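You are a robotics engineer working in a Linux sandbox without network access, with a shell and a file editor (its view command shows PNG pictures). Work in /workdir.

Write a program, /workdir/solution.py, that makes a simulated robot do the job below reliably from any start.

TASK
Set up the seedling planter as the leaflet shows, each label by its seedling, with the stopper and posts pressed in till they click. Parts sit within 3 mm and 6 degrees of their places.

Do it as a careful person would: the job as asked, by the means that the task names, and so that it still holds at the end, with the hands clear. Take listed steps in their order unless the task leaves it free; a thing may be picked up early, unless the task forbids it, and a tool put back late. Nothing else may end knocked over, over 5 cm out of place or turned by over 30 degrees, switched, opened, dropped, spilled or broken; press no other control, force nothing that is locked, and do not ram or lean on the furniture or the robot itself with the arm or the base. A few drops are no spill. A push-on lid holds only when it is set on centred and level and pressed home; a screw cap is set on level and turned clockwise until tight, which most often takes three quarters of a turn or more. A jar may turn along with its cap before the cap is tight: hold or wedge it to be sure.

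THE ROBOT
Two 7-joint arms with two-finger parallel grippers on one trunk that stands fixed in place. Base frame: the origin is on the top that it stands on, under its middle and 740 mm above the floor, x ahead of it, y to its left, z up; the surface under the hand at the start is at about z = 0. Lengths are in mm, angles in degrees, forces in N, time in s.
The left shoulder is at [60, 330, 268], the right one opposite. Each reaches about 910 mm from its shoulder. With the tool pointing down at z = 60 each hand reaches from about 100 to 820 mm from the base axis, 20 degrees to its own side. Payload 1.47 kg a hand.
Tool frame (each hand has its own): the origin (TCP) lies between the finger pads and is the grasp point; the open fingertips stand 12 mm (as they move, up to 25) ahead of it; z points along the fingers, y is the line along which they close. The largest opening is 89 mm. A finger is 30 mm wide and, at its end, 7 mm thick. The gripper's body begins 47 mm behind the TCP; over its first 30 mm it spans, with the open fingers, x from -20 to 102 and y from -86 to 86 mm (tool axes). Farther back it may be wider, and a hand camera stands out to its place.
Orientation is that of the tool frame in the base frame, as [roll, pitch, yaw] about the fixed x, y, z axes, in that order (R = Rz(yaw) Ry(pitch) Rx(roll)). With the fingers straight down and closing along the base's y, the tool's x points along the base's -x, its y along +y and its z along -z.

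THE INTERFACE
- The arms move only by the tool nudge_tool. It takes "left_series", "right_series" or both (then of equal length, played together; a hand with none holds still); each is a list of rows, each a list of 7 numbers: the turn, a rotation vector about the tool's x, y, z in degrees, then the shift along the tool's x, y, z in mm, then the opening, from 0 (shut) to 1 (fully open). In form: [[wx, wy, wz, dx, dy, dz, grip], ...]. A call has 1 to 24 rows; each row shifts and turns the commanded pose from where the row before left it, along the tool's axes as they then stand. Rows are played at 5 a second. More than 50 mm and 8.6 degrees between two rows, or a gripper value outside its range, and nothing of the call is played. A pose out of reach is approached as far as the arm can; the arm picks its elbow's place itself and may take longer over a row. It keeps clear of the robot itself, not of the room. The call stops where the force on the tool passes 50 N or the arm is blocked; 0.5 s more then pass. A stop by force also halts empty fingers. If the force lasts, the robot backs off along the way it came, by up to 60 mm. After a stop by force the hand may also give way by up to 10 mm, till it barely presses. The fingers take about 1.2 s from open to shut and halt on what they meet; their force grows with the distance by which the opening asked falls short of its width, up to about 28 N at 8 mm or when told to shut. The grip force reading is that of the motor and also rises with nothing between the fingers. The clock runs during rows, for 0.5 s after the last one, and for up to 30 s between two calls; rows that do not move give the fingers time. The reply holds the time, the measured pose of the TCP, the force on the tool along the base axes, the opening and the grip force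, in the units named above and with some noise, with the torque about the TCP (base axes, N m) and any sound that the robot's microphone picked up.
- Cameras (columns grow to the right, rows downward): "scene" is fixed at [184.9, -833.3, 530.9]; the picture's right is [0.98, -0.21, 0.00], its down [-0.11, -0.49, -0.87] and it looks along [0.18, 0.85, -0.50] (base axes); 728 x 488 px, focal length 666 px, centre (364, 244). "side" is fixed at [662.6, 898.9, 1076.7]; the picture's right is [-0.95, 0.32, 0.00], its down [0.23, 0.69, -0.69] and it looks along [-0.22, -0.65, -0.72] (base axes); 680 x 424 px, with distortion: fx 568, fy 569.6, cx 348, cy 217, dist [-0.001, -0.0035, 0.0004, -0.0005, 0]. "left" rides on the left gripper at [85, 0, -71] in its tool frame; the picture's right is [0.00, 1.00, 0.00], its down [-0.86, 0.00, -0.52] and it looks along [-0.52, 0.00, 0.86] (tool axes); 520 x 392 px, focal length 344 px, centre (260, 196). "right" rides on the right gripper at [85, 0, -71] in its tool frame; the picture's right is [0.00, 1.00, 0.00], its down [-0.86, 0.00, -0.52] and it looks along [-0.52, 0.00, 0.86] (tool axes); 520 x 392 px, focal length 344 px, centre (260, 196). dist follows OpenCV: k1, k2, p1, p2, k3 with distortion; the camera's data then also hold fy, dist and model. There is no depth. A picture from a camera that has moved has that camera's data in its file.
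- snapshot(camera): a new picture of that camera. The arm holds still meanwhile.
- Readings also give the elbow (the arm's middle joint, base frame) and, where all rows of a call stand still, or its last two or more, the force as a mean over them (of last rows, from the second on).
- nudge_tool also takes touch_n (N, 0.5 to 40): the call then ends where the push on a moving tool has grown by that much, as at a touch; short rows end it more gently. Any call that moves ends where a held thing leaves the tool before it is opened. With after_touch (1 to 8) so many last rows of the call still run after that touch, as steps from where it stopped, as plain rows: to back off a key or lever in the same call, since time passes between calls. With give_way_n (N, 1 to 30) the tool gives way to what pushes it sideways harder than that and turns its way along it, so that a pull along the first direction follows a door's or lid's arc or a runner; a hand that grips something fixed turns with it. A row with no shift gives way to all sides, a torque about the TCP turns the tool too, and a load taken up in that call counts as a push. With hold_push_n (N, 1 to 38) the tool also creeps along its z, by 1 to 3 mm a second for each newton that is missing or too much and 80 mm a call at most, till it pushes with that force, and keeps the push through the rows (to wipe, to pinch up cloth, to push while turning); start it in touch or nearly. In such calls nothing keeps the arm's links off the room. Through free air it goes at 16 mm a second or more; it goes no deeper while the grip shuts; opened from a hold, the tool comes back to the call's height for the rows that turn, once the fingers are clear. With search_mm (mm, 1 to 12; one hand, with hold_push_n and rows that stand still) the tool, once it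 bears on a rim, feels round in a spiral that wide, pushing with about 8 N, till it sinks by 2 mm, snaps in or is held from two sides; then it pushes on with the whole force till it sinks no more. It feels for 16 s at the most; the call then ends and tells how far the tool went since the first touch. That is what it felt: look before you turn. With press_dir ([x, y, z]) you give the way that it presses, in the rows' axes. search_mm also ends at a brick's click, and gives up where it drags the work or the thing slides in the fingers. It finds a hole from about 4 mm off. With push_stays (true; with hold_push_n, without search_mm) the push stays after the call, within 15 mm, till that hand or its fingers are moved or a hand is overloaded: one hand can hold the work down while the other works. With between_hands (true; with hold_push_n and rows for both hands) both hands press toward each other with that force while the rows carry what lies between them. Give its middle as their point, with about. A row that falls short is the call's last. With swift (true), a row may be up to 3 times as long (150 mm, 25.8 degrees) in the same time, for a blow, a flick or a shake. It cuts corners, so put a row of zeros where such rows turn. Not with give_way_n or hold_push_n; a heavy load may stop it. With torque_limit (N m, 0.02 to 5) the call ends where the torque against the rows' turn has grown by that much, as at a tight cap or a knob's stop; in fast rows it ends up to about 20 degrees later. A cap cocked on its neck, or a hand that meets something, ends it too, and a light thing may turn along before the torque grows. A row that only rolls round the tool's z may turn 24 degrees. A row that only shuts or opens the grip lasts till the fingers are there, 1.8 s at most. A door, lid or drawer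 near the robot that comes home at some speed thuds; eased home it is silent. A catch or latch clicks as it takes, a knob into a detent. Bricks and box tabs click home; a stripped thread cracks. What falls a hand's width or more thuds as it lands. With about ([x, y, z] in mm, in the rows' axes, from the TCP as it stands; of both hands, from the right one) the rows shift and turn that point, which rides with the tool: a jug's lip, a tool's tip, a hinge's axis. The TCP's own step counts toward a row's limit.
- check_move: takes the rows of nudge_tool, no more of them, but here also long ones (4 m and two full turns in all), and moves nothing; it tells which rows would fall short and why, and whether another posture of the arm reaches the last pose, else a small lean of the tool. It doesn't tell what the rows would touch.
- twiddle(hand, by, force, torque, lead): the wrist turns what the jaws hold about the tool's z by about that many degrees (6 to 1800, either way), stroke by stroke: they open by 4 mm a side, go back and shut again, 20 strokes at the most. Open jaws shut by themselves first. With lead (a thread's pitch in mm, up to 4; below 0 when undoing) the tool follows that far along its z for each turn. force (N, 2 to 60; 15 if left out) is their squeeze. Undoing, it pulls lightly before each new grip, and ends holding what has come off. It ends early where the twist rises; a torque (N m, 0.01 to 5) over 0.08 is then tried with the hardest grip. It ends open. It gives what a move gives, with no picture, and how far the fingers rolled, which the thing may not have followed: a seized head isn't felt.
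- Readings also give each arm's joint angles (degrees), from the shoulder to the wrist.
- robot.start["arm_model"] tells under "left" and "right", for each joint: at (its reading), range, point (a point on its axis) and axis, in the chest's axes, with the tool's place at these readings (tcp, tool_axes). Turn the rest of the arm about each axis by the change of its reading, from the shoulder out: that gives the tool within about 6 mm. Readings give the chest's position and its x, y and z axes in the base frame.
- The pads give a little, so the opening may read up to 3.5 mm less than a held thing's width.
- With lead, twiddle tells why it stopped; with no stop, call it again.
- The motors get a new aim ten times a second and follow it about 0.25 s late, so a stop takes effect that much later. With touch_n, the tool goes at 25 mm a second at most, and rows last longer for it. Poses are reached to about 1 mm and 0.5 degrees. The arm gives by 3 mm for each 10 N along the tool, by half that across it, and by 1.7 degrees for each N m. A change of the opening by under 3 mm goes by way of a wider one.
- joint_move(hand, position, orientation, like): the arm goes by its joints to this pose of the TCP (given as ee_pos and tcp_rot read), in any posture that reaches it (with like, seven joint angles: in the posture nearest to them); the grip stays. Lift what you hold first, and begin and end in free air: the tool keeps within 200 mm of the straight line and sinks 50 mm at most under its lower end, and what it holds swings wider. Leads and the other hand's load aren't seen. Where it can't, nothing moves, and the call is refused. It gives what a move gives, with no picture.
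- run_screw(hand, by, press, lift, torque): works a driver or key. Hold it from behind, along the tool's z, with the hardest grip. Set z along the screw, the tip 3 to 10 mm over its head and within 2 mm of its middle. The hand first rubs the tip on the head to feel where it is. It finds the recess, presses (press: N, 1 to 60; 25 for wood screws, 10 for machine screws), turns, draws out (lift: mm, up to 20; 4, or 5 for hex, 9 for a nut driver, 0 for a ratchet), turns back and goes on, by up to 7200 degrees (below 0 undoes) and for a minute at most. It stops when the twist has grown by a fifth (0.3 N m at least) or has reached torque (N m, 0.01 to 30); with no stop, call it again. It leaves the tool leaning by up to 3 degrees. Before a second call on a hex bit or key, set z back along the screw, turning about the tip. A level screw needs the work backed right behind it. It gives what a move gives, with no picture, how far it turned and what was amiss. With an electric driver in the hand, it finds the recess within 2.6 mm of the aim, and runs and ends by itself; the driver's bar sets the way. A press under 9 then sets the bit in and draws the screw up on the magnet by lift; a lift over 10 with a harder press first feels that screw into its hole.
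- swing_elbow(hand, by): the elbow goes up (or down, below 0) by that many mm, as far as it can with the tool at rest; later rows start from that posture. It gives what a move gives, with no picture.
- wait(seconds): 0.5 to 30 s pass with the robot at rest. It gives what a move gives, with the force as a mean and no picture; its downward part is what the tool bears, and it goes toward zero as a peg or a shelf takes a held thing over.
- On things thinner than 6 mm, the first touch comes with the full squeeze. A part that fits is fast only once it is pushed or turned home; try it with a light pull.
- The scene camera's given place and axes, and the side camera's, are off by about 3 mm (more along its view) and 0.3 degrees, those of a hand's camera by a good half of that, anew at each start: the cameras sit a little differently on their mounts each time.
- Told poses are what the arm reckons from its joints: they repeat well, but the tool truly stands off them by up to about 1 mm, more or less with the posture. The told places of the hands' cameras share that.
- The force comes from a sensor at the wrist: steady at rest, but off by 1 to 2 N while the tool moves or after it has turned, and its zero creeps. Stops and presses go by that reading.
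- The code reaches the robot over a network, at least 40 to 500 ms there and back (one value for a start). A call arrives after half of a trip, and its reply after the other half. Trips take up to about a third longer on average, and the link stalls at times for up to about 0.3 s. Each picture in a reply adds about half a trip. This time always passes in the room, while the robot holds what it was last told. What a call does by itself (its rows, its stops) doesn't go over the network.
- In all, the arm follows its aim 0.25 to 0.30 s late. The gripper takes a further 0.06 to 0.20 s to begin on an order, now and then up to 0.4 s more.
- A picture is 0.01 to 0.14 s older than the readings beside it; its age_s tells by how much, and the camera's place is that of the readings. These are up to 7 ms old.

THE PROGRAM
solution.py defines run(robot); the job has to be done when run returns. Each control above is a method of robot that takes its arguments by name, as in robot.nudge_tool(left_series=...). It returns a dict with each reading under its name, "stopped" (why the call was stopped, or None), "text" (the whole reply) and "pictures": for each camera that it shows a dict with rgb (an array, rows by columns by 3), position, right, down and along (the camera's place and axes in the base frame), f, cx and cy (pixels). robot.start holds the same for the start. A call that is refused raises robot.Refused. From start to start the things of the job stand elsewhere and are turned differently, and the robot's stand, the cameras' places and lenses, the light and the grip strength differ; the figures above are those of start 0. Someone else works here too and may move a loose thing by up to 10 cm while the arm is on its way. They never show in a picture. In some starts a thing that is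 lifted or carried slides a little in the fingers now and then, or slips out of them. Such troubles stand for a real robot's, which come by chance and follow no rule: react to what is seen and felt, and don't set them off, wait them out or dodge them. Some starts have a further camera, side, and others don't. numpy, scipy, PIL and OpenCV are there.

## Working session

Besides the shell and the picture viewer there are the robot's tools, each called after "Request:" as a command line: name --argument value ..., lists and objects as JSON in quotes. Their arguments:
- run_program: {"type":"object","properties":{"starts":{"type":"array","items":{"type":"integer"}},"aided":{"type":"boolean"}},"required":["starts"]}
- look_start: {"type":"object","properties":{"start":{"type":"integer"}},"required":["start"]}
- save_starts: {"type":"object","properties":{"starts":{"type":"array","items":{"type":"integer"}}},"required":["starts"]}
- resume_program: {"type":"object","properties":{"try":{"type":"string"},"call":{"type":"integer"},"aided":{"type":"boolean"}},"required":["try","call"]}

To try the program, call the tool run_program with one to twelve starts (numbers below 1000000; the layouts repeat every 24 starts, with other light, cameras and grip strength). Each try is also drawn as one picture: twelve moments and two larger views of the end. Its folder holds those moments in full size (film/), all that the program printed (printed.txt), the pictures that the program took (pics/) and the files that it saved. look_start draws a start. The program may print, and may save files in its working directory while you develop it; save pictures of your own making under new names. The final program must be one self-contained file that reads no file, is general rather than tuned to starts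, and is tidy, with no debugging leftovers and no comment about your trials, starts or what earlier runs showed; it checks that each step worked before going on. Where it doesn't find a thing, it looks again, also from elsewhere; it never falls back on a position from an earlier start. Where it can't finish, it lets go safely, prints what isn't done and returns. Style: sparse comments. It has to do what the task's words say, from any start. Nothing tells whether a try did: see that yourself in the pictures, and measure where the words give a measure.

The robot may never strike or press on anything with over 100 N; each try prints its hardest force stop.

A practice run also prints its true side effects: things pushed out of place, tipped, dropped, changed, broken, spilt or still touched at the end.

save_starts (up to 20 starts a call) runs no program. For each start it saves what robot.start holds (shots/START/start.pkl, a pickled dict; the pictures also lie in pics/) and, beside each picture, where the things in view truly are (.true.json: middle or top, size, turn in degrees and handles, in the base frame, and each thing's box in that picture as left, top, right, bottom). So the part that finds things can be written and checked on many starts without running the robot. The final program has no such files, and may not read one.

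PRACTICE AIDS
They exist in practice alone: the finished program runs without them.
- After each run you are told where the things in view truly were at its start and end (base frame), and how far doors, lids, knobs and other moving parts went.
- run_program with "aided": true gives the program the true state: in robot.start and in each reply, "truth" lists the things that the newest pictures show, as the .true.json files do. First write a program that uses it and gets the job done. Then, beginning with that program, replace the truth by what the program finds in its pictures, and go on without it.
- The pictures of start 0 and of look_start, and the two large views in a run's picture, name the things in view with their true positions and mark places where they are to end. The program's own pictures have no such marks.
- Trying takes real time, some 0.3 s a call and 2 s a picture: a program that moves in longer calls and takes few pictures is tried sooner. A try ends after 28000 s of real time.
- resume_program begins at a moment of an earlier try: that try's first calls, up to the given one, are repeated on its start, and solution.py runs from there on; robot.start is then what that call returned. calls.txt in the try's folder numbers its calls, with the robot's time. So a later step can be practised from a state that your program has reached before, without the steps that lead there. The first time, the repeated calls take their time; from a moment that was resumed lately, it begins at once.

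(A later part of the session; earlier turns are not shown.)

```bash
cd /workdir && cat src/40_seeing.py src/50_finding.py
```

```text
# ---------------------------------------------------------------- pictures

class Camera:
    """A hand's camera: its mount, the table's tint in its pictures, and the table's height as its arm reckons."""

    def __init__(self):
        self.mount, self.tint, self.table = CAMERA_MOUNT, np.ones(3), 0.0

    def calibrate(self, views, middle):
        self.tint = np.median([view.grey / view.grey[1] for view in views], 0)
        self.mount, self.table = fit_mount(views, middle)
        for view in views:
            view.tool[2, 3] -= self.table


class View:
    """A picture from a hand's camera, with the tool's pose at that moment."""

    def __init__(self, picture, tool, camera, gap):
        self.rgb = np.asarray(picture["rgb"], np.float32)
        self.focal, self.centre = picture["f"], np.array([picture["cx"], picture["cy"]]) - 0.5
        self.size = np.array(self.rgb.shape[1::-1])
        self.tool, self.camera = shift(*place_of(tool)), camera
        axes = np.array([picture["right"], picture["down"], picture["along"]]).T
        self.tool[:3, :3] = Rotation.from_matrix(axes).as_matrix() @ CAMERA_MOUNT[:3, :3].T
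        self.screens = [finger.at(self.tool) for finger in finger_solids(gap)]
        some = self.rgb[::4, ::4].reshape(-1, 3)
        greys = some[(some.min(1) > 0.6 * some.max(1)) & (some.max(1) > 55)]
        self.grey = 1.07 * np.percentile(greys if len(greys) else some + 1, 35, axis=0)

    @property
    def pose(self):
        return self.tool @ self.camera.mount

    def project(self, points):
        pose = self.pose
        local = (points - pose[:3, 3]) @ pose[:3, :3]
        return local[..., :2] / np.maximum(local[..., 2:], 1e-3) * self.focal + self.centre

    def rays(self, pixels):
        return np.concatenate([(pixels - self.centre) / self.focal, np.ones_like(pixels[..., :1])], -1)

    def sees(self, points, solids=(), border=4):
        pixels, eye = self.project(points), place_of(self.pose)
        seen = ((pixels > border) & (pixels < self.size - 1 - border)).all(-1)
        for solid in [*solids, *self.screens]:
            seen[seen] = ~solid.hides(points[seen], eye)
        return seen


def sample(image, pixels, smoothness=cv2.INTER_CUBIC):
    flat = np.clip(pixels, -9, 9999).astype(np.float32).reshape(len(pixels), -1, 2)
    values = cv2.remap(image, flat, None, smoothness, borderMode=cv2.BORDER_REPLICATE)
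    return values.reshape(pixels.shape[:-1] + image.shape[2:])


def table_matches(views, middle):
    """Spots of the table's grain that two views show: both views' numbers and both pixels."""
    axis, half, reach = np.arange(-380, 380, 1.2), 15, 8
    ground = plane(axis + middle[0], axis + middle[1], 0)
    grains, usable = [], []
    for view in views:
        seen = sample(view.rgb, view.project(ground)).clip(0)
        grey, smooth = np.log(seen.mean(2) + 10), cv2.blur(seen, (3, 3))
        grains.append(cv2.GaussianBlur(grey, (0, 0), 1) - cv2.GaussianBlur(grey, (0, 0), 4))
        plain = (smooth.min(2) > 0.6 * smooth.max(2)) & (smooth.max(2) > 30) & view.sees(ground)
        plain &= view.pose[2, 3] > 0.55 * length(ground - place_of(view.pose))
        usable.append(cv2.erode(plain.astype(np.uint8), np.ones((41, 41)), borderValue=0))
    matches = []
    for row, column in itertools.product(range(30, len(axis) - 30, 24), repeat=2):
        spot = ground[row, column]
        showing = sorted((i for i, mask in enumerate(usable) if mask[row, column]),
                         key=lambda i: length(place_of(views[i].pose) - spot))
        for other in showing[1:]:
            patch, field = (grains[i][row - r:row + r + 1, column - r:column + r + 1]
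                            for i, r in ((showing[0], half), (other, half + reach)))
            likeness = cv2.matchTemplate(field, patch, cv2.TM_CCOEFF_NORMED)
            _, best, _, (u, v) = cv2.minMaxLoc(likeness)
            if best < 0.8 or min(u, v) == 0 or max(u, v) == 2 * reach:
                continue
            (a, b, c), (d, _, f), (g, h, i) = likeness[v - 1:v + 2, u - 1:u + 2]
            skew = (c + g - a - i) / 4
            bend = np.array([[2 * best - d - f, skew], [skew, 2 * best - b - h]])
            if np.linalg.eigvalsh(bend)[0] > 0.08:
                step = (np.linalg.solve(bend, [(f - d) / 2, (h - b) / 2]) + [u - reach, v - reach]) * 1.2
                matches.append([showing[0], other, *views[showing[0]].project(spot), *views[other].project(spot + [*step, 0])])
    return np.array(matches).reshape(-1, 6)


def fit_mount(views, middle):
    """The camera's mount, and the table's height, with which the views agree on the table's grain."""
    matches = table_matches(views, middle)
    numbers, rays = matches[:, :2].astype(int), views[0].rays(matches[:, 2:].reshape(-1, 2, 2))
    spread = np.r_[2, 2, 3, 0.2, 0.2, 0.2, 1, [0.25, 0.25, 0.25, 0.03, 0.03, 0.03] * len(views)]

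    def misfit(scaled):
        change = scaled * spread
        poses = np.array([view.tool @ CAMERA_MOUNT @ nudged(change[:6] + own)
                          for view, own in zip(views, change[7:].reshape(-1, 6))])[numbers]
        ways = (poses[..., :3, :3] @ rays[..., None])[..., 0]
        spots = poses[..., :2, 3] + ways[..., :2] * (change[6] - poses[..., 2:3, 3]) / ways[..., 2:]
        apart = (spots[:, 0] - spots[:, 1]).ravel() / 0.15
        return np.r_[apart / (1 + (apart / softness) ** 2) ** 0.4, scaled]

    found = np.zeros(len(spread))
    for softness in (20, 2):
        found = least_squares(misfit, found, max_nfev=30).x
    return CAMERA_MOUNT @ nudged(found[:6] * spread[:6]), found[6] * spread[6]


def edge_profiles(view, pieces, reach):
    """How sharply the colour changes across each piece of edge, every half pixel out to reach."""
    pixels = view.project(pieces)
    along = np.gradient(pixels, axis=1)
    across = along[..., ::-1] * [1, -1] / (length(along)[..., None] + 1e-9)
    offsets = np.arange(-2 * reach - 1, 2 * reach + 2) / 2
    colours = sample(view.rgb, pixels[:, :, None] + across[:, :, None] * offsets[:, None])
    change = colours[:, :, 2:] - colours[:, :, :-2]
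    change = 3 * change - 2 * change.mean(-1, keepdims=True)
    steady = np.maximum(length(change.mean(1)) - 0.5 * length(change.std(1)), 0)
    return steady / (colours.mean((1, 2, 3))[:, None] + 40), across


def fit_edges(kind, pose, views, spread, solids=(), frame=None):
    """Moves a pose until the kind's edges lie on those in the views.

    spread: how far off the pose may be, along and about the axes of frame.
    Returns the pose, the share of the visible edges that were found, and their number.
    """
    frame = shift(*apply(pose, kind.middle)) if frame is None else frame
    spread, rest = np.array(spread, float), inverse(frame) @ pose
    dice, state = np.random.default_rng(0), np.zeros(6)
    for rough in (True, False, False):
        now = frame @ nudged(state * spread) @ rest
        moves = [frame @ nudged((state + step) * spread) @ rest @ inverse(now) for step in np.eye(6) * 0.01]
        reach = 45 if rough else 6
        strengths, slopes, scales = [], [], []
        for view in views:
            pieces = kind.visible_edges(now, view, solids)
            if len(pieces):
                strength, across = edge_profiles(view, pieces, reach)
                pixels = view.project(pieces)
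                strengths.append(strength)
                slopes.append(np.stack([((view.project(apply(move, pieces)) - pixels) * across).sum(-1).mean(1) / 0.01
                                        for move in moves], 1))
                scales.append(view.focal / length(pieces[:, 0] - place_of(view.pose)))
        if not strengths:
            return pose, 0.0, 0
        strength, slope, scale = np.vstack(strengths).astype(np.float32), np.vstack(slopes), np.concatenate(scales)
        rows, offsets = np.arange(len(slope)), np.arange(-2 * reach, 2 * reach + 1) / 2
        step = np.zeros(6)
        if rough:
            trials, width = dice.normal(size=(2500, 6)), max(np.median(length(slope)), 1.0)
            evidence = strength / (strength + 0.12)
            for scatter in (0.25, 0.12, 0.06, 0.03, 0.015):
                blurred = cv2.GaussianBlur(evidence, (0, 1), max(1.2 * scatter * width, 1.0))
                columns = np.rint(2 * (trials @ slope.T + reach)).astype(int).clip(0, 4 * reach)
                best = trials[np.argsort(0.15 * (trials ** 2).sum(1) - blurred[rows, columns].sum(1))[:40]]
                trials = np.vstack([best, best.repeat(25, 0) + scatter * dice.normal(size=(1000, 6))])
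            step = best[0]
        before, after = np.roll(strength, 1, 1), np.roll(strength, -1, 1)
        peak = (strength > before) & (strength >= after) & (strength > 0.04) & (abs(offsets) < reach)
        places = offsets + np.where(peak, (after - before) / (4 * (2 * strength - before - after) + 1e-9), 0)
        noise = np.hypot(0.25, 0.1 * scale)
        for window in (4, 3, 2.5, 2.5, 2.5):
            off = (places - (slope @ step)[:, None]) / (window * noise[:, None])
            trust = peak * strength / (strength + 0.1) / (1 + off ** 2) ** 2
            chosen = trust.argmax(1)
            weight = trust[rows, chosen] / (2 * noise) ** 2
            step = np.linalg.solve((slope.T * weight) @ slope + np.eye(6), (slope.T * weight) @ places[rows, chosen] - state)
        state = state + step
    found = (peak & (strength > 0.1) & (abs(places - (slope @ step)[:, None]) < 2.5 * noise[:, None])).any(1)
    return frame @ nudged(state * spread) @ rest, found.mean(), found.sum()
# ---------------------------------------------------------------- finding things

# Log of red over green, of green over blue and of brightness, against the table's: none, full, full, none.
COLOURS = {"white": [(-0.25, -0.15, 0.02, 0.1), (-0.3, -0.2, 0.02, 0.12), (0.05, 0.45, 8, 9)],
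           "black": [(-0.3, -0.2, 0.06, 0.14), (-0.35, -0.22, 0.02, 0.12), (-9, -8, -0.8, 0.0)],
           "wood": [(0.02, 0.07, 0.28, 0.38), (0.1, 0.18, 0.5, 0.62), (-1.6, -1.0, 8, 9)],
           "clay": [(-0.1, 0.38, 8, 9), (0.08, 0.16, 0.6, 0.9), (-9, -8, 8, 9)],
           "blue": [(-9, -8, -0.16, -0.08), (-9, -8, -0.3, -0.2), (-9, -8, 8, 9)],
           "basil": [(-9, -8, -0.12, -0.04), (0.1, 0.25, 8, 9), (-9, -8, 8, 9)],
           "radish": [(0.1, 0.2, 0.6, 0.8), (-0.45, -0.3, 0.02, 0.1), (-1.6, -1.0, 8, 9)],
           "squash": [(-0.08, 0.0, 0.3, 0.42), (0.45, 0.62, 8, 9), (-1.6, -1.0, 8, 9)]}
CELL = 3.0


def colour_map(view, colour):
    light = np.log(cv2.GaussianBlur(view.rgb, (0, 0), 0.8) / (view.camera.tint * view.grey[1]) + 0.04)
    features = light[..., 0] - light[..., 1], light[..., 1] - light[..., 2], light.max(2)
    return np.prod([np.interp(f, ramp, (0, 1, 1, 0)) for f, ramp in zip(features, COLOURS[colour])], 0).astype(np.float32)


def uncovered(view, solids):
    free = np.ones(view.rgb.shape[:2], np.float32)
    for solid in [*solids, *view.screens]:
        points = solid.points(100)
        points = points[apply(inverse(view.pose), points)[:, 2] > 15]
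        if len(points) > 2:
            cv2.fillConvexPoly(free, cv2.convexHull(np.rint(view.project(points)).astype(np.int32)), 0)
    return cv2.erode(free, np.ones((5, 5)))


def template(kind, pose, levels):
    """For each level, weights on the cells inside the posed kind and, negative, on those just outside its outline."""
    rim = max(3, int(np.sqrt(kind.radius * np.ptp(levels)) / 12))
    half = int(kind.radius / CELL) + rim + 2
    axis = np.arange(-half, half + 1) * CELL
    gaps = np.array([np.min([solid.at(pose).distance(plane(axis, axis, z)) for solid in kind.solids], 0) for z in levels])
    plan = np.zeros(gaps.shape[1:], np.uint8)
    for solid in kind.solids:
        cv2.fillConvexPoly(plan, cv2.convexHull(np.rint(solid.at(pose).corners()[:, :2] / CELL + half).astype(np.int32)), 1)
    inside, outside = gaps < 1, (cv2.dilate(plan, None, iterations=rim) > plan) & (gaps < rim * CELL + 16)
    return inside / inside.sum() - outside / outside.sum()


def likely_poses(thing, tilt, floor, views, area, covered):
    """Poses within an area (two corners) at which the thing's colour fills its shape and ends there; the best first."""
    kind = thing.kind
    xs, ys = (np.arange(low, high, CELL) for low, high in zip(*area))
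    rest = shift(z=floor) @ kind.resting(tilt)
    levels = floor + np.ptp(apply(rest, kind.points)[:, 2]) * np.array([0.06, 0.35, 0.65])
    sums = np.zeros((len(levels), len(ys), len(xs), 2))
    for view in views:
        free = uncovered(view, covered)
        both = np.dstack([colour_map(view, thing.colour) * free, free])
        for total, z in zip(sums, levels):
            points = plane(xs, ys, z)
            weight = np.interp(length(points - place_of(view.pose)), (500, 900), (1, 0.05))
            total += cv2.remap(both, view.project(points).clip(-9, 9999).astype(np.float32), None, cv2.INTER_LINEAR) * weight[..., None]
    layers = ((sums[..., 0] + 0.05) / (sums[..., 1] + 0.2)).astype(np.float32)
    yaws = np.linspace(0, 360, 1 if kind.round and tilt % 180 == 0 else 4 * int(np.clip(kind.radius / 9, 6, 18)), endpoint=False)
    if kind is LEAFLET:
        yaws = yaws[abs(yaws - 270) < 60]
    elif not tilt:
        yaws = yaws[yaws < 180]
    scores = np.array([sum(cv2.filter2D(layer, -1, weights) for layer, weights in zip(layers, template(kind, turn(z=yaw) @ rest, levels)))
                       for yaw in yaws])
    best = scores.max(0)
    peaks = np.argwhere((best == cv2.dilate(best, None, iterations=4 + int(kind.radius / 20))) & (best > 0.15))
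    return [(best[row, column], upright(xs[column], ys[row], 0, yaws[scores[:, row, column].argmax()]) @ rest)
            for row, column in sorted(peaks, key=lambda peak: -best[tuple(peak)])[:6]]


def search(thing, rests, views, area, others):
    """The pose, out of those that the colours suggest, whose edges show best, with a score for it."""
    kind, best = thing.kind, (0.0, None)
    solids = [solid for other in others for solid in other.solids()]
    alike = [other for other in others if other.kind is LEAFLET or {other.colour, thing.colour} in ({thing.colour}, {"wood", "clay"})]
    covered = STAND + [solid for other in alike for solid in other.solids()]
    loose = 3 + kind.radius * np.sqrt(kind.height) / 150
    for tilt, floor in rests:
        for fill, rough in likely_poses(thing, tilt, floor, views, area, covered):
            middle = shift(*apply(rough, kind.middle))
            if fill + 0.95 < best[0]:
                break
            near = sorted(views, key=lambda view: -len(kind.visible_edges(rough, view, solids)) / length(place_of(view.pose - middle)))[:5]
            for angle in (0, 180) if tilt % 180 or len(kind.turns) == 1 else (0,):
                pose = middle @ turn(z=angle) @ inverse(middle) @ rough
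                for spread in (loose, loose / 3):
                    pose, share, count = fit_edges(kind, pose, near, standing_spread(kind, spread), solids)
                if count >= 8 and fill + share > best[0] and clearance(apply(pose, [kind.middle]), 0, solids) > -3:
                    best = fill + share, pose
    return best


def standing_spread(kind, sideways):
    return sideways, sideways, 0.4, 0.1, 0.1, np.degrees(sideways / kind.radius)


def colour_share(colour, points, views, solids):
    """How much of the colour the views show at the points; None if they are hidden."""
    seen = [(view, points[view.sees(points, solids)]) for view in views]
    values = [sample(colour_map(view, colour), view.project(shown)) for view, shown in seen if len(shown)]
    return np.concatenate(values).mean() if values else None


def plate_is_in_front(pose, views, solids):
    """Whether the name plate is on the -y wall of a trough at this pose; None if neither wall shows."""
    votes = []
    for side in (-1, 1):
        facing = [view for view in views if side * apply(inverse(pose), place_of(view.pose))[1] > 55 + 0.3 * view.pose[2, 3]]
        middle, beside = (colour_share("clay", apply(pose, grid(xs, [56 * side], (27, 31, 35))), facing, solids)
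                          for xs in (range(-45, 46, 5), (-110, -95, -80, 80, 95, 110)))
        if middle is not None and beside is not None:
            votes.append(side * (middle - 0.5 * beside))
    return sum(votes) > 0 if abs(sum(votes)) > 0.2 else None
```

```bash
cd /workdir && cat src/60_planning.py src/70_scene.py
```

```text
# ---------------------------------------------------------------- choosing hands, grips and places

TABLE = block(3000, 3000, -100, 0)
CARRYING_HEIGHT, STAND_OFF = 110, 80
Stance = collections.namedtuple("Stance", "cost hand grip tool lift joints room")


def looking_at(point, distance, yaw, pitch):
    pose = pointing_down([0, 0, 0], yaw, pitch)
    return shift(*(point - apply(pose @ CAMERA_MOUNT, [0, 0, distance]))) @ pose


def cheapest(choices):
    return min(filter(None, choices), key=lambda choice: choice[0], default=None)


def stance_at(hand, kind, pose, grip, solids, leans=(0,)):
    """The way to hold a part at a pose, and to come down on it, that leaves the most room; None if there is none."""
    arm = hand.arm
    turns, leans, swivels = grid(kind.turns, leans, (0, -35, 35, -70, 70)).T
    pivots = [shift(0, -np.sign(lean) * grip.width / 2, -fingertip(grip.width)) for lean in leans]
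    tools = np.array([pose @ turn(z=angle) @ grip.tool @ inverse(pivot) @ turn(x=lean) @ pivot
                      for angle, lean, pivot in zip(turns, leans, pivots)])
    fits = (abs(tools[:, 2, 1]) < 0.3) & (tools[:, 2, 2] < -0.7)
    if not fits.any():
        return None
    swivels, tools = swivels[fits], tools[fits]
    lift = shift(z=max(kind.depth + 50, CARRYING_HEIGHT - apply(pose, kind.points)[:, 2].min()))
    above, fits = arm.postures(lift @ tools, swivels)
    if not fits.any():
        return None
    swivels, tools, above = swivels[fits], tools[fits], above[fits]
    down, fits = arm.reach(tools, above)
    centres, radii = hand.outline(np.linspace(down, above, 4), grip.width + 10)
    lowest = (centres[0, :, :, 2] - radii).min(-1)
    tall = [solid for solid in solids if solid.corners()[:, 2].max() > max(lowest.min(), 0.5)]
    fingers = clearance(centres[:, :, radii == 0], 0, tall).min(0)
    bulk = clearance(centres[:, :, radii > 0], radii[radii > 0], [TABLE, *solids]).min(0)
    itself = hand.self_clearance(centres[::3], radii, hand.other.outline(hand.other.parked, FULL_GAP)).min(0)
    sight = np.linspace((lift @ tools @ CAMERA_MOUNT)[:, :3, 3], tools[:, :3, 3] - 15 * UP, 12, axis=1)
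    stretch = length((lift @ tools)[:, :3, 3] - 250 * tools[:, :3, 2] - arm.shoulder)
    fits &= (lowest > 0.2) & (fingers > 1) & (bulk > 3) & (itself > 5) & (arm.slack(down) > 3)
    cost = (20 / (abs(fingers) + 1) + 60 / (abs(bulk) + 2) + 120 / (abs(itself) + 2) + 30 / (abs(arm.slack(down)) + 1)
            + abs(swivels) / 40 + (above[:, 6] / 150) ** 2 + 2 * (clearance(sight, 0, tall) < 5)
            + np.maximum(stretch - 620, 0) / 30 + 60 * abs(tools[:, 2, 1]) + 20 * (1 + tools[:, 2, 2])
            + sum(100 * (abs(above - joints).max(1) < 25) for joints in hand.refused))
    best = np.argmin(np.where(fits, cost, np.inf))
    if not fits[best]:
        return None
    return Stance(cost[best] + grip.cost / 2, hand, grip, tools[best], lift, above[best], min(fingers[best], bulk[best]))


def plan_carry(hands, kind, pose, goal, solids):
    """The stances for taking and for setting a part; where one hand cannot do both, they belong to different hands."""
    plan = None
    for grip, hand in itertools.product(kind.grips, hands):
        if not plan or plan[0] > 6 + grip.cost:
            take = stance_at(hand, kind, pose, grip, solids, (0, -10, 10) if kind in (BAR, DECK) else (0,))
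            leave = take and stance_at(hand, kind, goal, grip, solids)
            plan = cheapest([plan, leave and (take.cost + leave.cost, take, leave)])
    for grip, hand in itertools.product(() if plan else kind.handles, hands):
        take = stance_at(hand, kind, pose, grip, solids)
        leave = take and cheapest(stance_at(hand.other, kind, goal, other, solids) for other in kind.grips)
        plan = cheapest([plan, leave and (take.cost + leave.cost, take, leave)])
    return plan and plan[1:]


def plan_meeting(giver, thing, grip, solids):
    """Where the giver should offer what it holds, the taker's tool against that, and both arms' postures."""
    taker, kind, choices = giver.other, thing.kind, []
    for place, rise, spin in itertools.product(((380, 0, 330), (300, -100 * giver.side, 400)), (90, 45), range(0, 360, 45)):
        offered = shift(*place) @ turn(x=rise * giver.side) @ turn(z=spin)
        giving = offered @ inverse(thing.local)
        own = giver.posture_for(giving, solids)
        if own is None:
            continue
        theirs, their_radii = giver.outline(own, giver.opening + 10)
        tools = np.array([offered @ turn(z=angle) @ grip.tool for angle in kind.turns if angle % 90 == 0])
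        waiting, reached = taker.arm.postures(tools @ shift(z=-STAND_OFF), np.zeros(len(tools)))
        closed, arrived = taker.arm.reach(tools, waiting)
        centres, radii = taker.outline(closed, grip.width + 16)
        apart = (length(centres[:, :, None] - theirs) - radii[:, None] - their_radii)[:, radii[:, None] + their_radii > 0].min(1)
        room = np.minimum(clearance(*taker.outline(waiting, FULL_GAP), solids + STAND), apart)
        for i in np.flatnonzero(reached & arrived & (room > 10) & (taker.arm.slack(closed) > 4)):
            cost = 300 / room[i] + 60 / giver.arm.slack(own) + 60 / taker.arm.slack(closed[i]) + abs(own[4:] + closed[i, 4:]).sum() / 500
            choices.append((cost, giving, own, inverse(offered) @ tools[i], waiting[i]))
    return [choice[1:] for choice in sorted(choices, key=lambda choice: choice[0])]


def vantages(hand, points, distance, pitch, solids):
    """Poses and postures that show the points best, each from another side."""
    screens = finger_solids(hand.opening) + [solid.at(hand.held.local) for solid in (hand.held.kind.solids if hand.held else ())]
    choices = []
    for yaw, aside in itertools.product(range(0, 360, 30), (0, -130, 130) if hand.held else (0,)):
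        pose = looking_at(points.mean(0), distance, yaw, pitch) @ shift(y=aside)
        joints = hand.posture_for(pose, solids)
        if joints is not None:
            local = apply(inverse(pose @ CAMERA_MOUNT), points)
            seen = (abs(local[:, :2]) < local[:, 2:] * [0.72, 0.54]).all(1)
            for solid in [*(screen.at(pose) for screen in screens), *STAND, *hand.arm.column]:
                seen &= ~solid.hides(points, place_of(pose @ CAMERA_MOUNT))
            choices.append((abs(joints - hand.joints).max() / 2000 - seen.mean(), yaw, pose, joints))
    while choices:
        _, yaw, pose, joints = cheapest(choices)
        yield pose, joints
        choices = [choice for choice in choices if abs(wrap(choice[1] - yaw)) > 80]
# ---------------------------------------------------------------- keeping track of the table

WHOLE_TABLE, FAR_SIDE = ((-150, -850), (850, 850)), ((350, -850), (950, 850))
SWEEP = [(300, 640, 80, 31), (430, 430, 0, 31), (330, 150, -10, 0), (330, 130, -90, 31),
         (370, 170, -150, 0), (400, 400, -100, -10), (380, 380, 120, -10)]


class Lost(Trouble):
    def __init__(self, thing):
        super().__init__(f"the {thing.name} is not where it was")
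        self.thing = thing


class Scene:
    def __init__(self, hands):
        self.hands = hands
        self.trough, self.deck = Thing("trough", TROUGH, "clay"), Thing("deck", DECK, "white")
        self.stopper, self.bar = Thing("stopper", STOPPER, "blue"), Thing("light bar", BAR, "white")
        self.cups = [Thing("net cup", CUP, "black") for _ in BEDS]
        self.posts = [Thing("post", POST, "metal") for _ in ENDS]
        self.labels = [Thing(f"{plant} label", LABEL, plant) for plant in BEDS]
        self.seedlings = [Thing(f"{plant} seedling", SEEDLING, plant) for plant in BEDS]
        self.standing = [Thing("leaflet", LEAFLET, "white"), self.trough, self.deck, self.bar,
                         Thing("label holder", LABEL_HOLDER, "wood"), Thing("post holder", POST_HOLDER, "wood"),
                         self.stopper, *self.cups, *self.seedlings]

    def others(self, *but):
        return [thing for thing in self.standing + self.posts + self.labels
                if thing.local is not None and thing not in but and thing.host not in self.hands]

    def solids(self, *but):
        return [solid for thing in self.others(*but) for solid in thing.solids()]

    def obstacles(self):
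        """What a travelling arm keeps clear of; low things may have been moved anywhere."""
        all_known = all(thing.local is not None for thing in self.standing)
        return [TABLE.at(shift(z=CARRYING_HEIGHT - 20 if all_known else 190)), *self.solids()]

    def go(self, hand, pose, joints=None):
        hand.other.park(self.obstacles())
        hand.travel(pose, self.obstacles(), joints)

    def look(self, hand):
        view = hand.look()
        if hand.held:
            self.measure_load(hand, view)
            view.screens += hand.held.solids()
        return view

    def look_at(self, hand, points, distance, pitch, count):
        views = []
        hand.other.park(self.obstacles())
        for pose, joints in itertools.islice(vantages(hand, points, distance, pitch, self.obstacles()), count):
            with contextlib.suppress(NoWay):
                self.go(hand, pose, joints)
                views.append(self.look(hand))
        return views

    def sweep(self, hand, lap):
        views = []
        for x, y, yaw, pitch in SWEEP:
            with contextlib.suppress(NoWay):
                self.go(hand, looking_at([x - 50 * lap, (y + 30 * lap) * hand.side, 0], 520, (yaw + 35 * lap) * hand.side, pitch))
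                views.append(self.look(hand))
        return views

    def survey(self):
        for lap in range(3):
            views = []
            for hand in self.hands:
                own = self.sweep(hand, lap)
                if lap == 0:
                    hand.camera.calibrate(own, (330, 300 * hand.side))
                views += own
            missing = [thing.name for thing in self.standing
                       if not self.find(thing, views, FAR_SIDE if thing.kind is LEAFLET else WHOLE_TABLE) and thing.local is None]
            if not missing:
                return
        raise Trouble("not found: " + ", ".join(missing))

    def find(self, thing, views, area, fallen=False):
        """Looks for a thing anew in the views; returns whether it was found."""
        kind = thing.kind
        others = [other for other in self.others(thing) if thing not in (other.host, other.host and other.host.host)]
        tilts = [0, *(kind.falls if fallen or kind in (STOPPER, CUP) else ())]
        floors = [0, self.deck.pose[2, 3] + 10] if fallen and kind.falls else [0]
        score, pose = search(thing, list(itertools.product(tilts, floors)), views, area, others)
        if score < 0.78:
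            return False
        solids = [solid for other in others for solid in other.solids()]
        if kind is TROUGH:
            forward = plate_is_in_front(pose, views, solids)
            if forward is None and thing.local is None:
                return False
            if not (pose[:3, 0] @ thing.pose[:3, 0] > 0 if forward is None else forward):
                pose = pose @ turn(z=180)
        if kind is LABEL_HOLDER and pose[0, 1] < 0:
            pose = pose @ turn(z=180)
        if thing.local is None and not self.fill_holder(thing, pose, views, solids):
            return False
        thing.host, thing.local = None, pose
        return True

    def fill_holder(self, holder, pose, views, solids):
        """Finds what stands in a holder; returns whether it is all there."""
        slots = {}
        if holder.kind is LABEL_HOLDER:
            faces = {x: apply(pose, grid(x + np.arange(-14, 15, 7), [0], (25, 31, 38))) for x in (-80, 0, 80)}
            for label in self.labels:
                share, x = max((colour_share(label.colour, face, views, solids) or 0, x) for x, face in faces.items())
                slots[label] = share, shift(x, 0, 7)
        if holder.kind is POST_HOLDER:
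            for post, x in zip(self.posts, (65, 0)):
                slots[post] = fit_edges(POST, pose @ shift(x, 0, 8), views, (1, 1, 1, 0.5, 0.5, 0.1), solids)[1], shift(x, 0, 8)
        if any(share < 0.25 for share, _ in slots.values()):
            return False
        for thing, (_, local) in slots.items():
            thing.host, thing.local = holder, local
        return True

    def seek(self, thing, fallen):
        """Finds a thing that was moved or fell: first around its last place, then all over the table."""
        spot = place_of(thing.pose) * [1, 1, 0]
        around = spot + grid((-120, 0, 120), (-120, 0, 120), [20])
        for hand in sorted(self.hands, key=lambda hand: length(hand.arm.shoulder - spot) + 300 * bool(hand.held)):
            if not hand.held:
                hand.set_gap(FULL_GAP)
            views = self.look_at(hand, around, 440, 0 if hand.held else 12, 3)
            if views and self.find(thing, views, (spot[:2] - 300, spot[:2] + 300), fallen):
                return
        for lap in range(2):
            if self.find(thing, [view for hand in self.hands for view in self.sweep(hand, lap)], WHOLE_TABLE, True):
                return
        raise Trouble(f"the {thing.name} cannot be found")

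    def measure(self, thing, views):
        """Refines the pose of a thing, and of what carries it, from close by."""
        solids = self.solids(thing)
        if thing.host and thing.kind is not DECK:
            self.measure(thing.host, views)
            pose, share, _ = fit_edges(thing.kind, thing.pose, views, (0.5, 0.5, 0.3, 0.5, 0.5, 1), self.solids(thing))
            if share > 0.4:
                thing.pose = pose
            return
        for sideways in (2, 8):
            pose, share, count = fit_edges(thing.kind, thing.pose, views, standing_spread(thing.kind, sideways), solids)
            if share > 0.55 and count >= 8:
                base = thing.host or thing
                base.pose = pose @ inverse(thing.pose) @ base.pose
                return
        raise Lost(thing.host or thing)

    def measure_load(self, hand, view):
        """Checks that the fingers still hold their part, and finds how it sits in them."""
        thing, pads = hand.held, view.tool @ shift(z=15)
        if hand.has_dropped():
            raise Trouble(f"the {thing.name} slipped out")
        fits = [fit_edges(thing.kind, view.tool @ hand.hold, [view], spread, frame=pads)
                for spread in ((0.6, 0.6, 0.6, 0.5, 0.5, 0.4), (4, 1, 4, 3, 6, 2))]
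        slid = fits[1][2] > fits[0][2] + 2 and fits[1][1] > fits[0][1] + 0.1
        thing.local = inverse(view.tool) @ fits[int(slid)][0]
        if slid:
            hand.hold = thing.local
```

```bash
cd /workdir && cat src/80_job.py; cat dev_log.py
```

```text
# ---------------------------------------------------------------- the job

def grasp(hand, thing, width):
    hand.set_gap(0)
    if abs(hand.opening - width) > min(3.5, width / 2):
        hand.set_gap(max(hand.opening, width) + 12)
        raise Lost(thing)
    thing.rest_on(hand)
    hand.held, hand.hold, hand.width = thing, thing.local, width


def release(hand, host=None):
    if hand.held.host is hand:
        hand.held.rest_on(host)
    hand.held, hand.aim = None, hand.pose
    hand.set_gap(hand.width + 10)


def press(hand, force):
    hand.play([[0] * 6] * 6, hold_push_n=force, give_way_n=3, press_dir=(-hand.aim[2, :3]).tolist())
    hand.aim = hand.pose


def pecks(kind):
    """Sideways offsets, in the seat's axes, at which to feel for a hole."""
    if kind is BAR:
        return [(0, 0), *((side * x, 0) for x in (1.5, 3, 4.5) for side in (1, -1))]
    return [(0, 0), *((r * np.cos(a), r * np.sin(a)) for r, first in ((1.2, 0), (2.2, 30)) for a in np.radians(range(first, 360, 60)))]


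class Job:
    def __init__(self, robot):
        self.body = Body(robot)
        self.hands = self.body.hands
        self.scene = scene = Scene(self.hands)
        self.steps = [(scene.deck, scene.trough, shift(z=58)),
                      (scene.stopper, scene.deck, shift(114, 12, 1)),
                      *((cup, scene.deck, shift(x, 12, -30)) for cup, x in zip(scene.cups, BEDS.values())),
                      *((seedling, cup, shift(z=4)) for seedling, cup in zip(scene.seedlings, scene.cups)),
                      *((label, scene.deck, shift(x, -38, 11)) for label, x in zip(scene.labels, BEDS.values())),
                      *((post, scene.trough, shift(x, 0, 64)) for post, x in zip(scene.posts, ENDS)),
                      (scene.bar, scene.trough, shift(z=223.5))]

    def work(self):
        for hand in self.hands:
            hand.glide(shift(z=max(380 - hand.aim[2, 3], 0)) @ hand.aim, 45)
        self.withdraw()
        self.scene.survey()
        while self.steps:
            self.install(*self.steps[0])
            print(f"The {self.steps.pop(0)[0].name} is in place.")

    def withdraw(self):
        for hand in sorted(self.hands, key=lambda hand: -hand.side * hand.pose[1, 3]):
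            with contextlib.suppress(Trouble):
                hand.park(self.scene.obstacles())

    def install(self, thing, host, seat):
        lost = []
        for _ in range(8):
            try:
                while lost:
                    self.scene.seek(*lost[-1])
                    lost.pop()
                if thing.host not in self.hands:
                    self.fetch(thing, host.pose @ seat)
                return self.put(thing, host, seat)
            except Trouble as trouble:
                print(f"Setting the {thing.name}: {trouble}.")
                if isinstance(trouble, Lost):
                    lost.append((trouble.thing, trouble.thing is thing))
                for hand in self.hands:
                    if hand.held and hand.has_dropped():
                        release(hand)
                        lost.append((thing, True))
                    self.rise(hand)
        raise Trouble(f"the {thing.name} could not be set")

    def rise(self, hand):
        """Lifts a hand straight up till it is free to travel."""
        for _ in range(8):
            if clearance(*hand.outline(hand.joints), self.scene.obstacles()) > 15:
                break
            hand.glide(shift(z=30) @ hand.aim, 8)

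    def fetch(self, thing, goal):
        plan = plan_carry(self.hands, thing.kind, thing.pose, goal, self.scene.solids(thing))
        if not plan:
            raise Trouble("no hand has room for it")
        take, leave = plan
        self.take(thing, take)
        if leave.hand is not take.hand:
            self.hand_over(thing, leave.grip)

    def take(self, thing, stance):
        hand, scene, width = stance.hand, self.scene, stance.grip.width
        grip = inverse(thing.pose) @ stance.tool
        hand.set_gap(width + 2 * np.clip(stance.room + 3, 5, 9))
        scene.go(hand, stance.lift @ stance.tool, stance.joints)
        for height in (35, 0):
            before = thing.pose
            scene.measure(thing, [scene.look(hand)])
            if thing.kind.round:
                thing.pose = thing.pose @ turn(z=yaw_of(inverse(thing.pose) @ before))
            tool = thing.pose @ grip
            if length(place_of(tool - stance.tool)) > 4 + stance.room / 2:
                raise Trouble("it has shifted")
            if height:
                hand.move(shift(z=height + 30) @ tool, 20)
                hand.move(shift(z=height) @ tool, 5, touch_n=5)
        hand.move(shift(z=-18) @ hand.settle(shift(z=18) @ tool), 4, touch_n=5)
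        grasp(hand, thing, width)
        hand.move(shift(z=20) @ hand.aim, 4)
        hand.move(stance.lift @ tool, 15)
        scene.look(hand)

    def hand_over(self, thing, grip):
        """Passes a part that lay the wrong way up to the other hand, which takes it by its top."""
        giver, taker, scene = thing.host, thing.host.other, self.scene
        taker.set_gap(grip.width + 16)
        for giving, giver_joints, tool, taker_joints in plan_meeting(giver, thing, grip, scene.obstacles())[:5]:
            with contextlib.suppress(NoWay):
                scene.go(giver, giving, giver_joints)
                taker.travel(thing.pose @ tool @ shift(z=-STAND_OFF), scene.obstacles(), taker_joints)
                break
        else:
            raise Trouble("the hands cannot meet")
        scene.look(giver)
        fingers = [finger.at(giver.pose) for finger in finger_solids(giver.opening)]
        try:
            for distance, spread in ((30, 2), (0, 1)):
                pose, share, _ = fit_edges(thing.kind, thing.pose, [taker.look()], (spread, spread, spread / 2, 0.3, 0.3, 0.3), fingers)
                if share > 0.4:
                    thing.pose = pose
                taker.move(thing.pose @ tool @ shift(z=-distance), 5, touch_n=5)
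            grasp(taker, thing, grip.width)
            release(giver)
        finally:
            taker.glide(taker.aim @ shift(z=-STAND_OFF - 40), 10)
        giver.park(scene.obstacles())

    def put(self, thing, host, seat):
        hand, scene, kind = thing.host, self.scene, thing.kind
        stance = stance_at(hand, kind, host.pose @ seat, Grip(inverse(thing.local), hand.width, 0), scene.solids())
        if not stance:
            self.set_aside(hand)
            raise Trouble("it sits badly in the fingers")
        seat = seat @ turn(z=15 * round(yaw_of(inverse(host.pose @ seat) @ stance.tool @ thing.local) / 15))
        views = []
        if kind in (DECK, BAR):
            views = scene.look_at(hand, apply(host.pose, grid(ENDS, (-50, 0, 50), [76])), 380, 0, 2)
        scene.go(hand, stance.lift @ stance.tool, stance.joints)
        scene.measure(host, views + [scene.look(hand)])
        if length(place_of(host.pose @ seat @ inverse(thing.local) - stance.tool)) > 15:
            raise Trouble("its place has shifted")
        clicks = self.body.clicks
        self.lower(hand, kind, host.pose @ seat)
        for force in (10, 16) if kind in (STOPPER, POST) else ():
            if self.body.clicks == clicks:
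                press(hand, force)
        release(hand, host)
        hand.move(stance.lift @ hand.aim, 12)
        if kind in (STOPPER, POST) and self.body.clicks == clicks:
            self.press_home(hand, thing)
        self.check(hand, thing, seat)

    def lower(self, hand, kind, goal):
        """Lowers the held part into its seat, feeling for the hole if it meets the rim."""
        tool, entry = goal @ inverse(hand.held.local), shift(z=kind.depth + 3)
        hand.move(shift(z=20) @ entry @ tool, 15)
        aim = inverse(entry) @ hand.settle(entry @ tool)
        for x, y in pecks(kind):
            beside = shift(*goal[:3, :2] @ [x, y]) @ aim
            if x or y:
                hand.move(shift(z=3) @ entry @ beside, 3)
            hand.glide(shift(z=-4) @ beside, 2.5, touch_n=4)
            if hand.has_dropped():
                raise Trouble("it slipped out")
            if 2.5 < hand.pose[2, 3] - tool[2, 3] < kind.depth - 2:
                press(hand, 8)
            if hand.pose[2, 3] - tool[2, 3] < (4 if kind in (STOPPER, POST) else 2.5):
                return
        hand.move(shift(z=50) @ entry @ aim, 10)
        raise Trouble("it does not go in")

    def press_home(self, hand, thing):
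        """Presses on top of a part with the shut fingertips."""
        above = hand.aim
        top = pointing_down(apply(thing.pose, UP * thing.kind.height), yaw_of(above)) @ shift(z=-fingertip(0))
        hand.set_gap(0)
        hand.move(shift(z=8) @ top, 10)
        hand.glide(shift(z=-6) @ top, 2, touch_n=4)
        press(hand, 30)
        hand.move(above, 10)

    def check(self, hand, thing, seat):
        """Looks whether a part that was let go sits in its seat."""
        thing.local = seat
        views = [self.scene.look(hand)]
        self.scene.measure(thing.host, views) if thing.kind not in (DECK, BAR) else None
        pose, share, count = fit_edges(thing.kind, thing.pose, views, (0.8, 0.8, 4, 2, 2, 1), self.scene.solids(thing))
        off = inverse(thing.pose) @ pose
        if share < 0.4 or length(apply(off, thing.kind.middle) - thing.kind.middle) > 2.5 or tilt_of(off) > 4:
            thing.host, thing.local = None, pose
            raise Lost(thing) if share < 0.4 else Trouble("it is not seated")

    def set_aside(self, hand):
        """Lays what a hand holds on a clear part of the table."""
        thing, scene = hand.held, self.scene
        kind, solids, grip = thing.kind, scene.solids(), Grip(inverse(thing.local), hand.width, 0)
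        tilts = [0, *kind.falls][kind in (LABEL, POST):]
        spots = sorted(grid(range(200, 501, 50), range(-450, 451, 50), (0, 90, 180, 270)), key=lambda spot: length(spot[:2] - [330, 100 * hand.side]))
        for (x, y, yaw), tilt in itertools.product(spots, tilts):
            pose = upright(x, y, 0, yaw) @ kind.resting(tilt)
            stance = clearance(apply(pose, kind.points), 0, solids) > 30 and stance_at(hand, kind, pose, grip, solids)
            if stance:
                scene.go(hand, stance.lift @ stance.tool, stance.joints)
                hand.glide(shift(z=-3) @ stance.tool, 4, touch_n=3)
                release(hand)
                return hand.move(stance.lift @ hand.aim, 12)
        raise Trouble(f"there is no room to put the {thing.name} down")

    def finish(self):
        for hand in self.hands:
            if hand.held:
                with contextlib.suppress(Trouble):
                    self.set_aside(hand)
            self.rise(hand)
        self.withdraw()


def run(robot):
    job = Job(robot)
    try:
        job.work()
    except Trouble as trouble:
        print(f"Stopping: {trouble}. Not done: " + ", ".join(thing.name for thing, _, _ in job.steps) + ".")
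    job.finish()
import pickle, time, traceback, sys
np.set_printoptions(precision=2, suppress=True, linewidth=200)
_call = Body.call
_N = dict(call=0, pic=0); _FITS = []; _VIEWS = {}
def _logged(self, control, **a):
    hand = a.get('hand') or ('left' if 'left_series' in a else 'right' if 'right_series' in a else getattr(self, '_h', 'left'))
    self._h = hand
    opt = {k: v for k, v in a.items() if k not in ('hand', 'left_series', 'right_series', 'like', 'orientation', 'position', 'press_dir', 'seconds')}
    rows = a.get(hand + '_series')
    what = f"{len(rows)}x{np.sum(rows, 0)[:6].round(1)} g{rows[-1][6] * 88.7:.0f}" if rows else np.round(a.get('position', []), 1)
    try:
        out = _call(self, control, **a)
    except self.robot.Refused as e:
        print('  # REFUSED', control, hand, what, np.round(a.get('like', [])), e); raise
    L = self.reading
    extra = [l for l in L['text'].split('\n') if not l.startswith(('left_', 'right_', 'chest', 'clock')) and 'joints allow' not in l]
    print(f"  # {L['clock']} {control[:5]} {hand[0]} {what} {opt or ''} -> {L[hand + '_ee_pos']} {L[hand + '_tcp_rot']} F{L[hand + '_wrist_force']} T{L[hand + '_wrist_torque']} o{L[hand + '_opening']}/{L[hand + '_grasp_force']}", np.round(L[hand + '_joint angles']) if control == 'joint_move' else '', extra or '')
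    return out
Body.call = _logged
_KN = {id(v): k for k, v in list(globals().items()) if isinstance(v, Kind)}
_look = Hand.look
def _look2(self):
    v = _look(self); _N['pic'] += 1; v.n = _N['pic']; v.hand = self.name; _VIEWS[v.n] = v; print('PIC', v.n, self.name); return v
Hand.look = _look2
_fit = fit_edges
def _pack(solids): return [(s.low, s.high, s.rounding, s.pose) for s in solids]
def fit_edges(kind, pose, views, spread, solids=(), frame=None):
    out = _fit(kind, pose, views, spread, solids, frame); who = sys._getframe(1).f_code.co_name
    if who != 'search':
        F = shift(*apply(pose, kind.middle)) if frame is None else frame; d = inverse(F) @ out[0] @ inverse(pose) @ F
        print('FIT', len(_FITS), who, _KN[id(kind)], [v.n for v in views][:3], spread[0], place_of(d).round(1), turn_of(d).round(1), round(out[1], 2), out[2])
        _FITS.append(dict(kind=_KN[id(kind)], who=who, pose=pose, views=[v.n for v in views], screens=[_pack(v.screens) for v in views], spread=spread, solids=_pack(solids), frame=frame, out=out))
    return out
_search = search
def search(thing, rests, views, area, others):
    out = _search(thing, rests, views, area, others)
    print('SEARCH', len(_FITS), thing.name, [v.n for v in views][:3], round(out[0], 2), *([place_of(out[1]).round(), round(yaw_of(out[1])), round(tilt_of(out[1]))] if out[0] else []))
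    _FITS.append(dict(who='search', kind=_KN[id(thing.kind)], colour=thing.colour, rests=rests, area=area, views=[v.n for v in views], screens=[_pack(v.screens) for v in views], others=[(_KN[id(o.kind)], o.colour, o.pose) for o in others], out=out))
    return out
_lower = Job.lower
def _lower2(self, hand, kind, goal):
    print('LOWER', _KN[id(kind)], hand.name, place_of(goal).round(1), 'tool', (place_of(goal @ inverse(hand.held.local)) + UP * hand.camera.table).round(1)); return _lower(self, hand, kind, goal)
Job.lower = _lower2
_run = run
def run(robot):
    try: _run(robot)
    except Exception: print('EXC', traceback.format_exc())
    pickle.dump(dict(fits=_FITS, views={n: dict(hand=v.hand, tool=v.tool, mount=v.camera.mount, tint=v.camera.tint, grey=v.grey) for n, v in _VIEWS.items()}), open('log.pkl', 'wb'))
    print(' ' * 3000)
```

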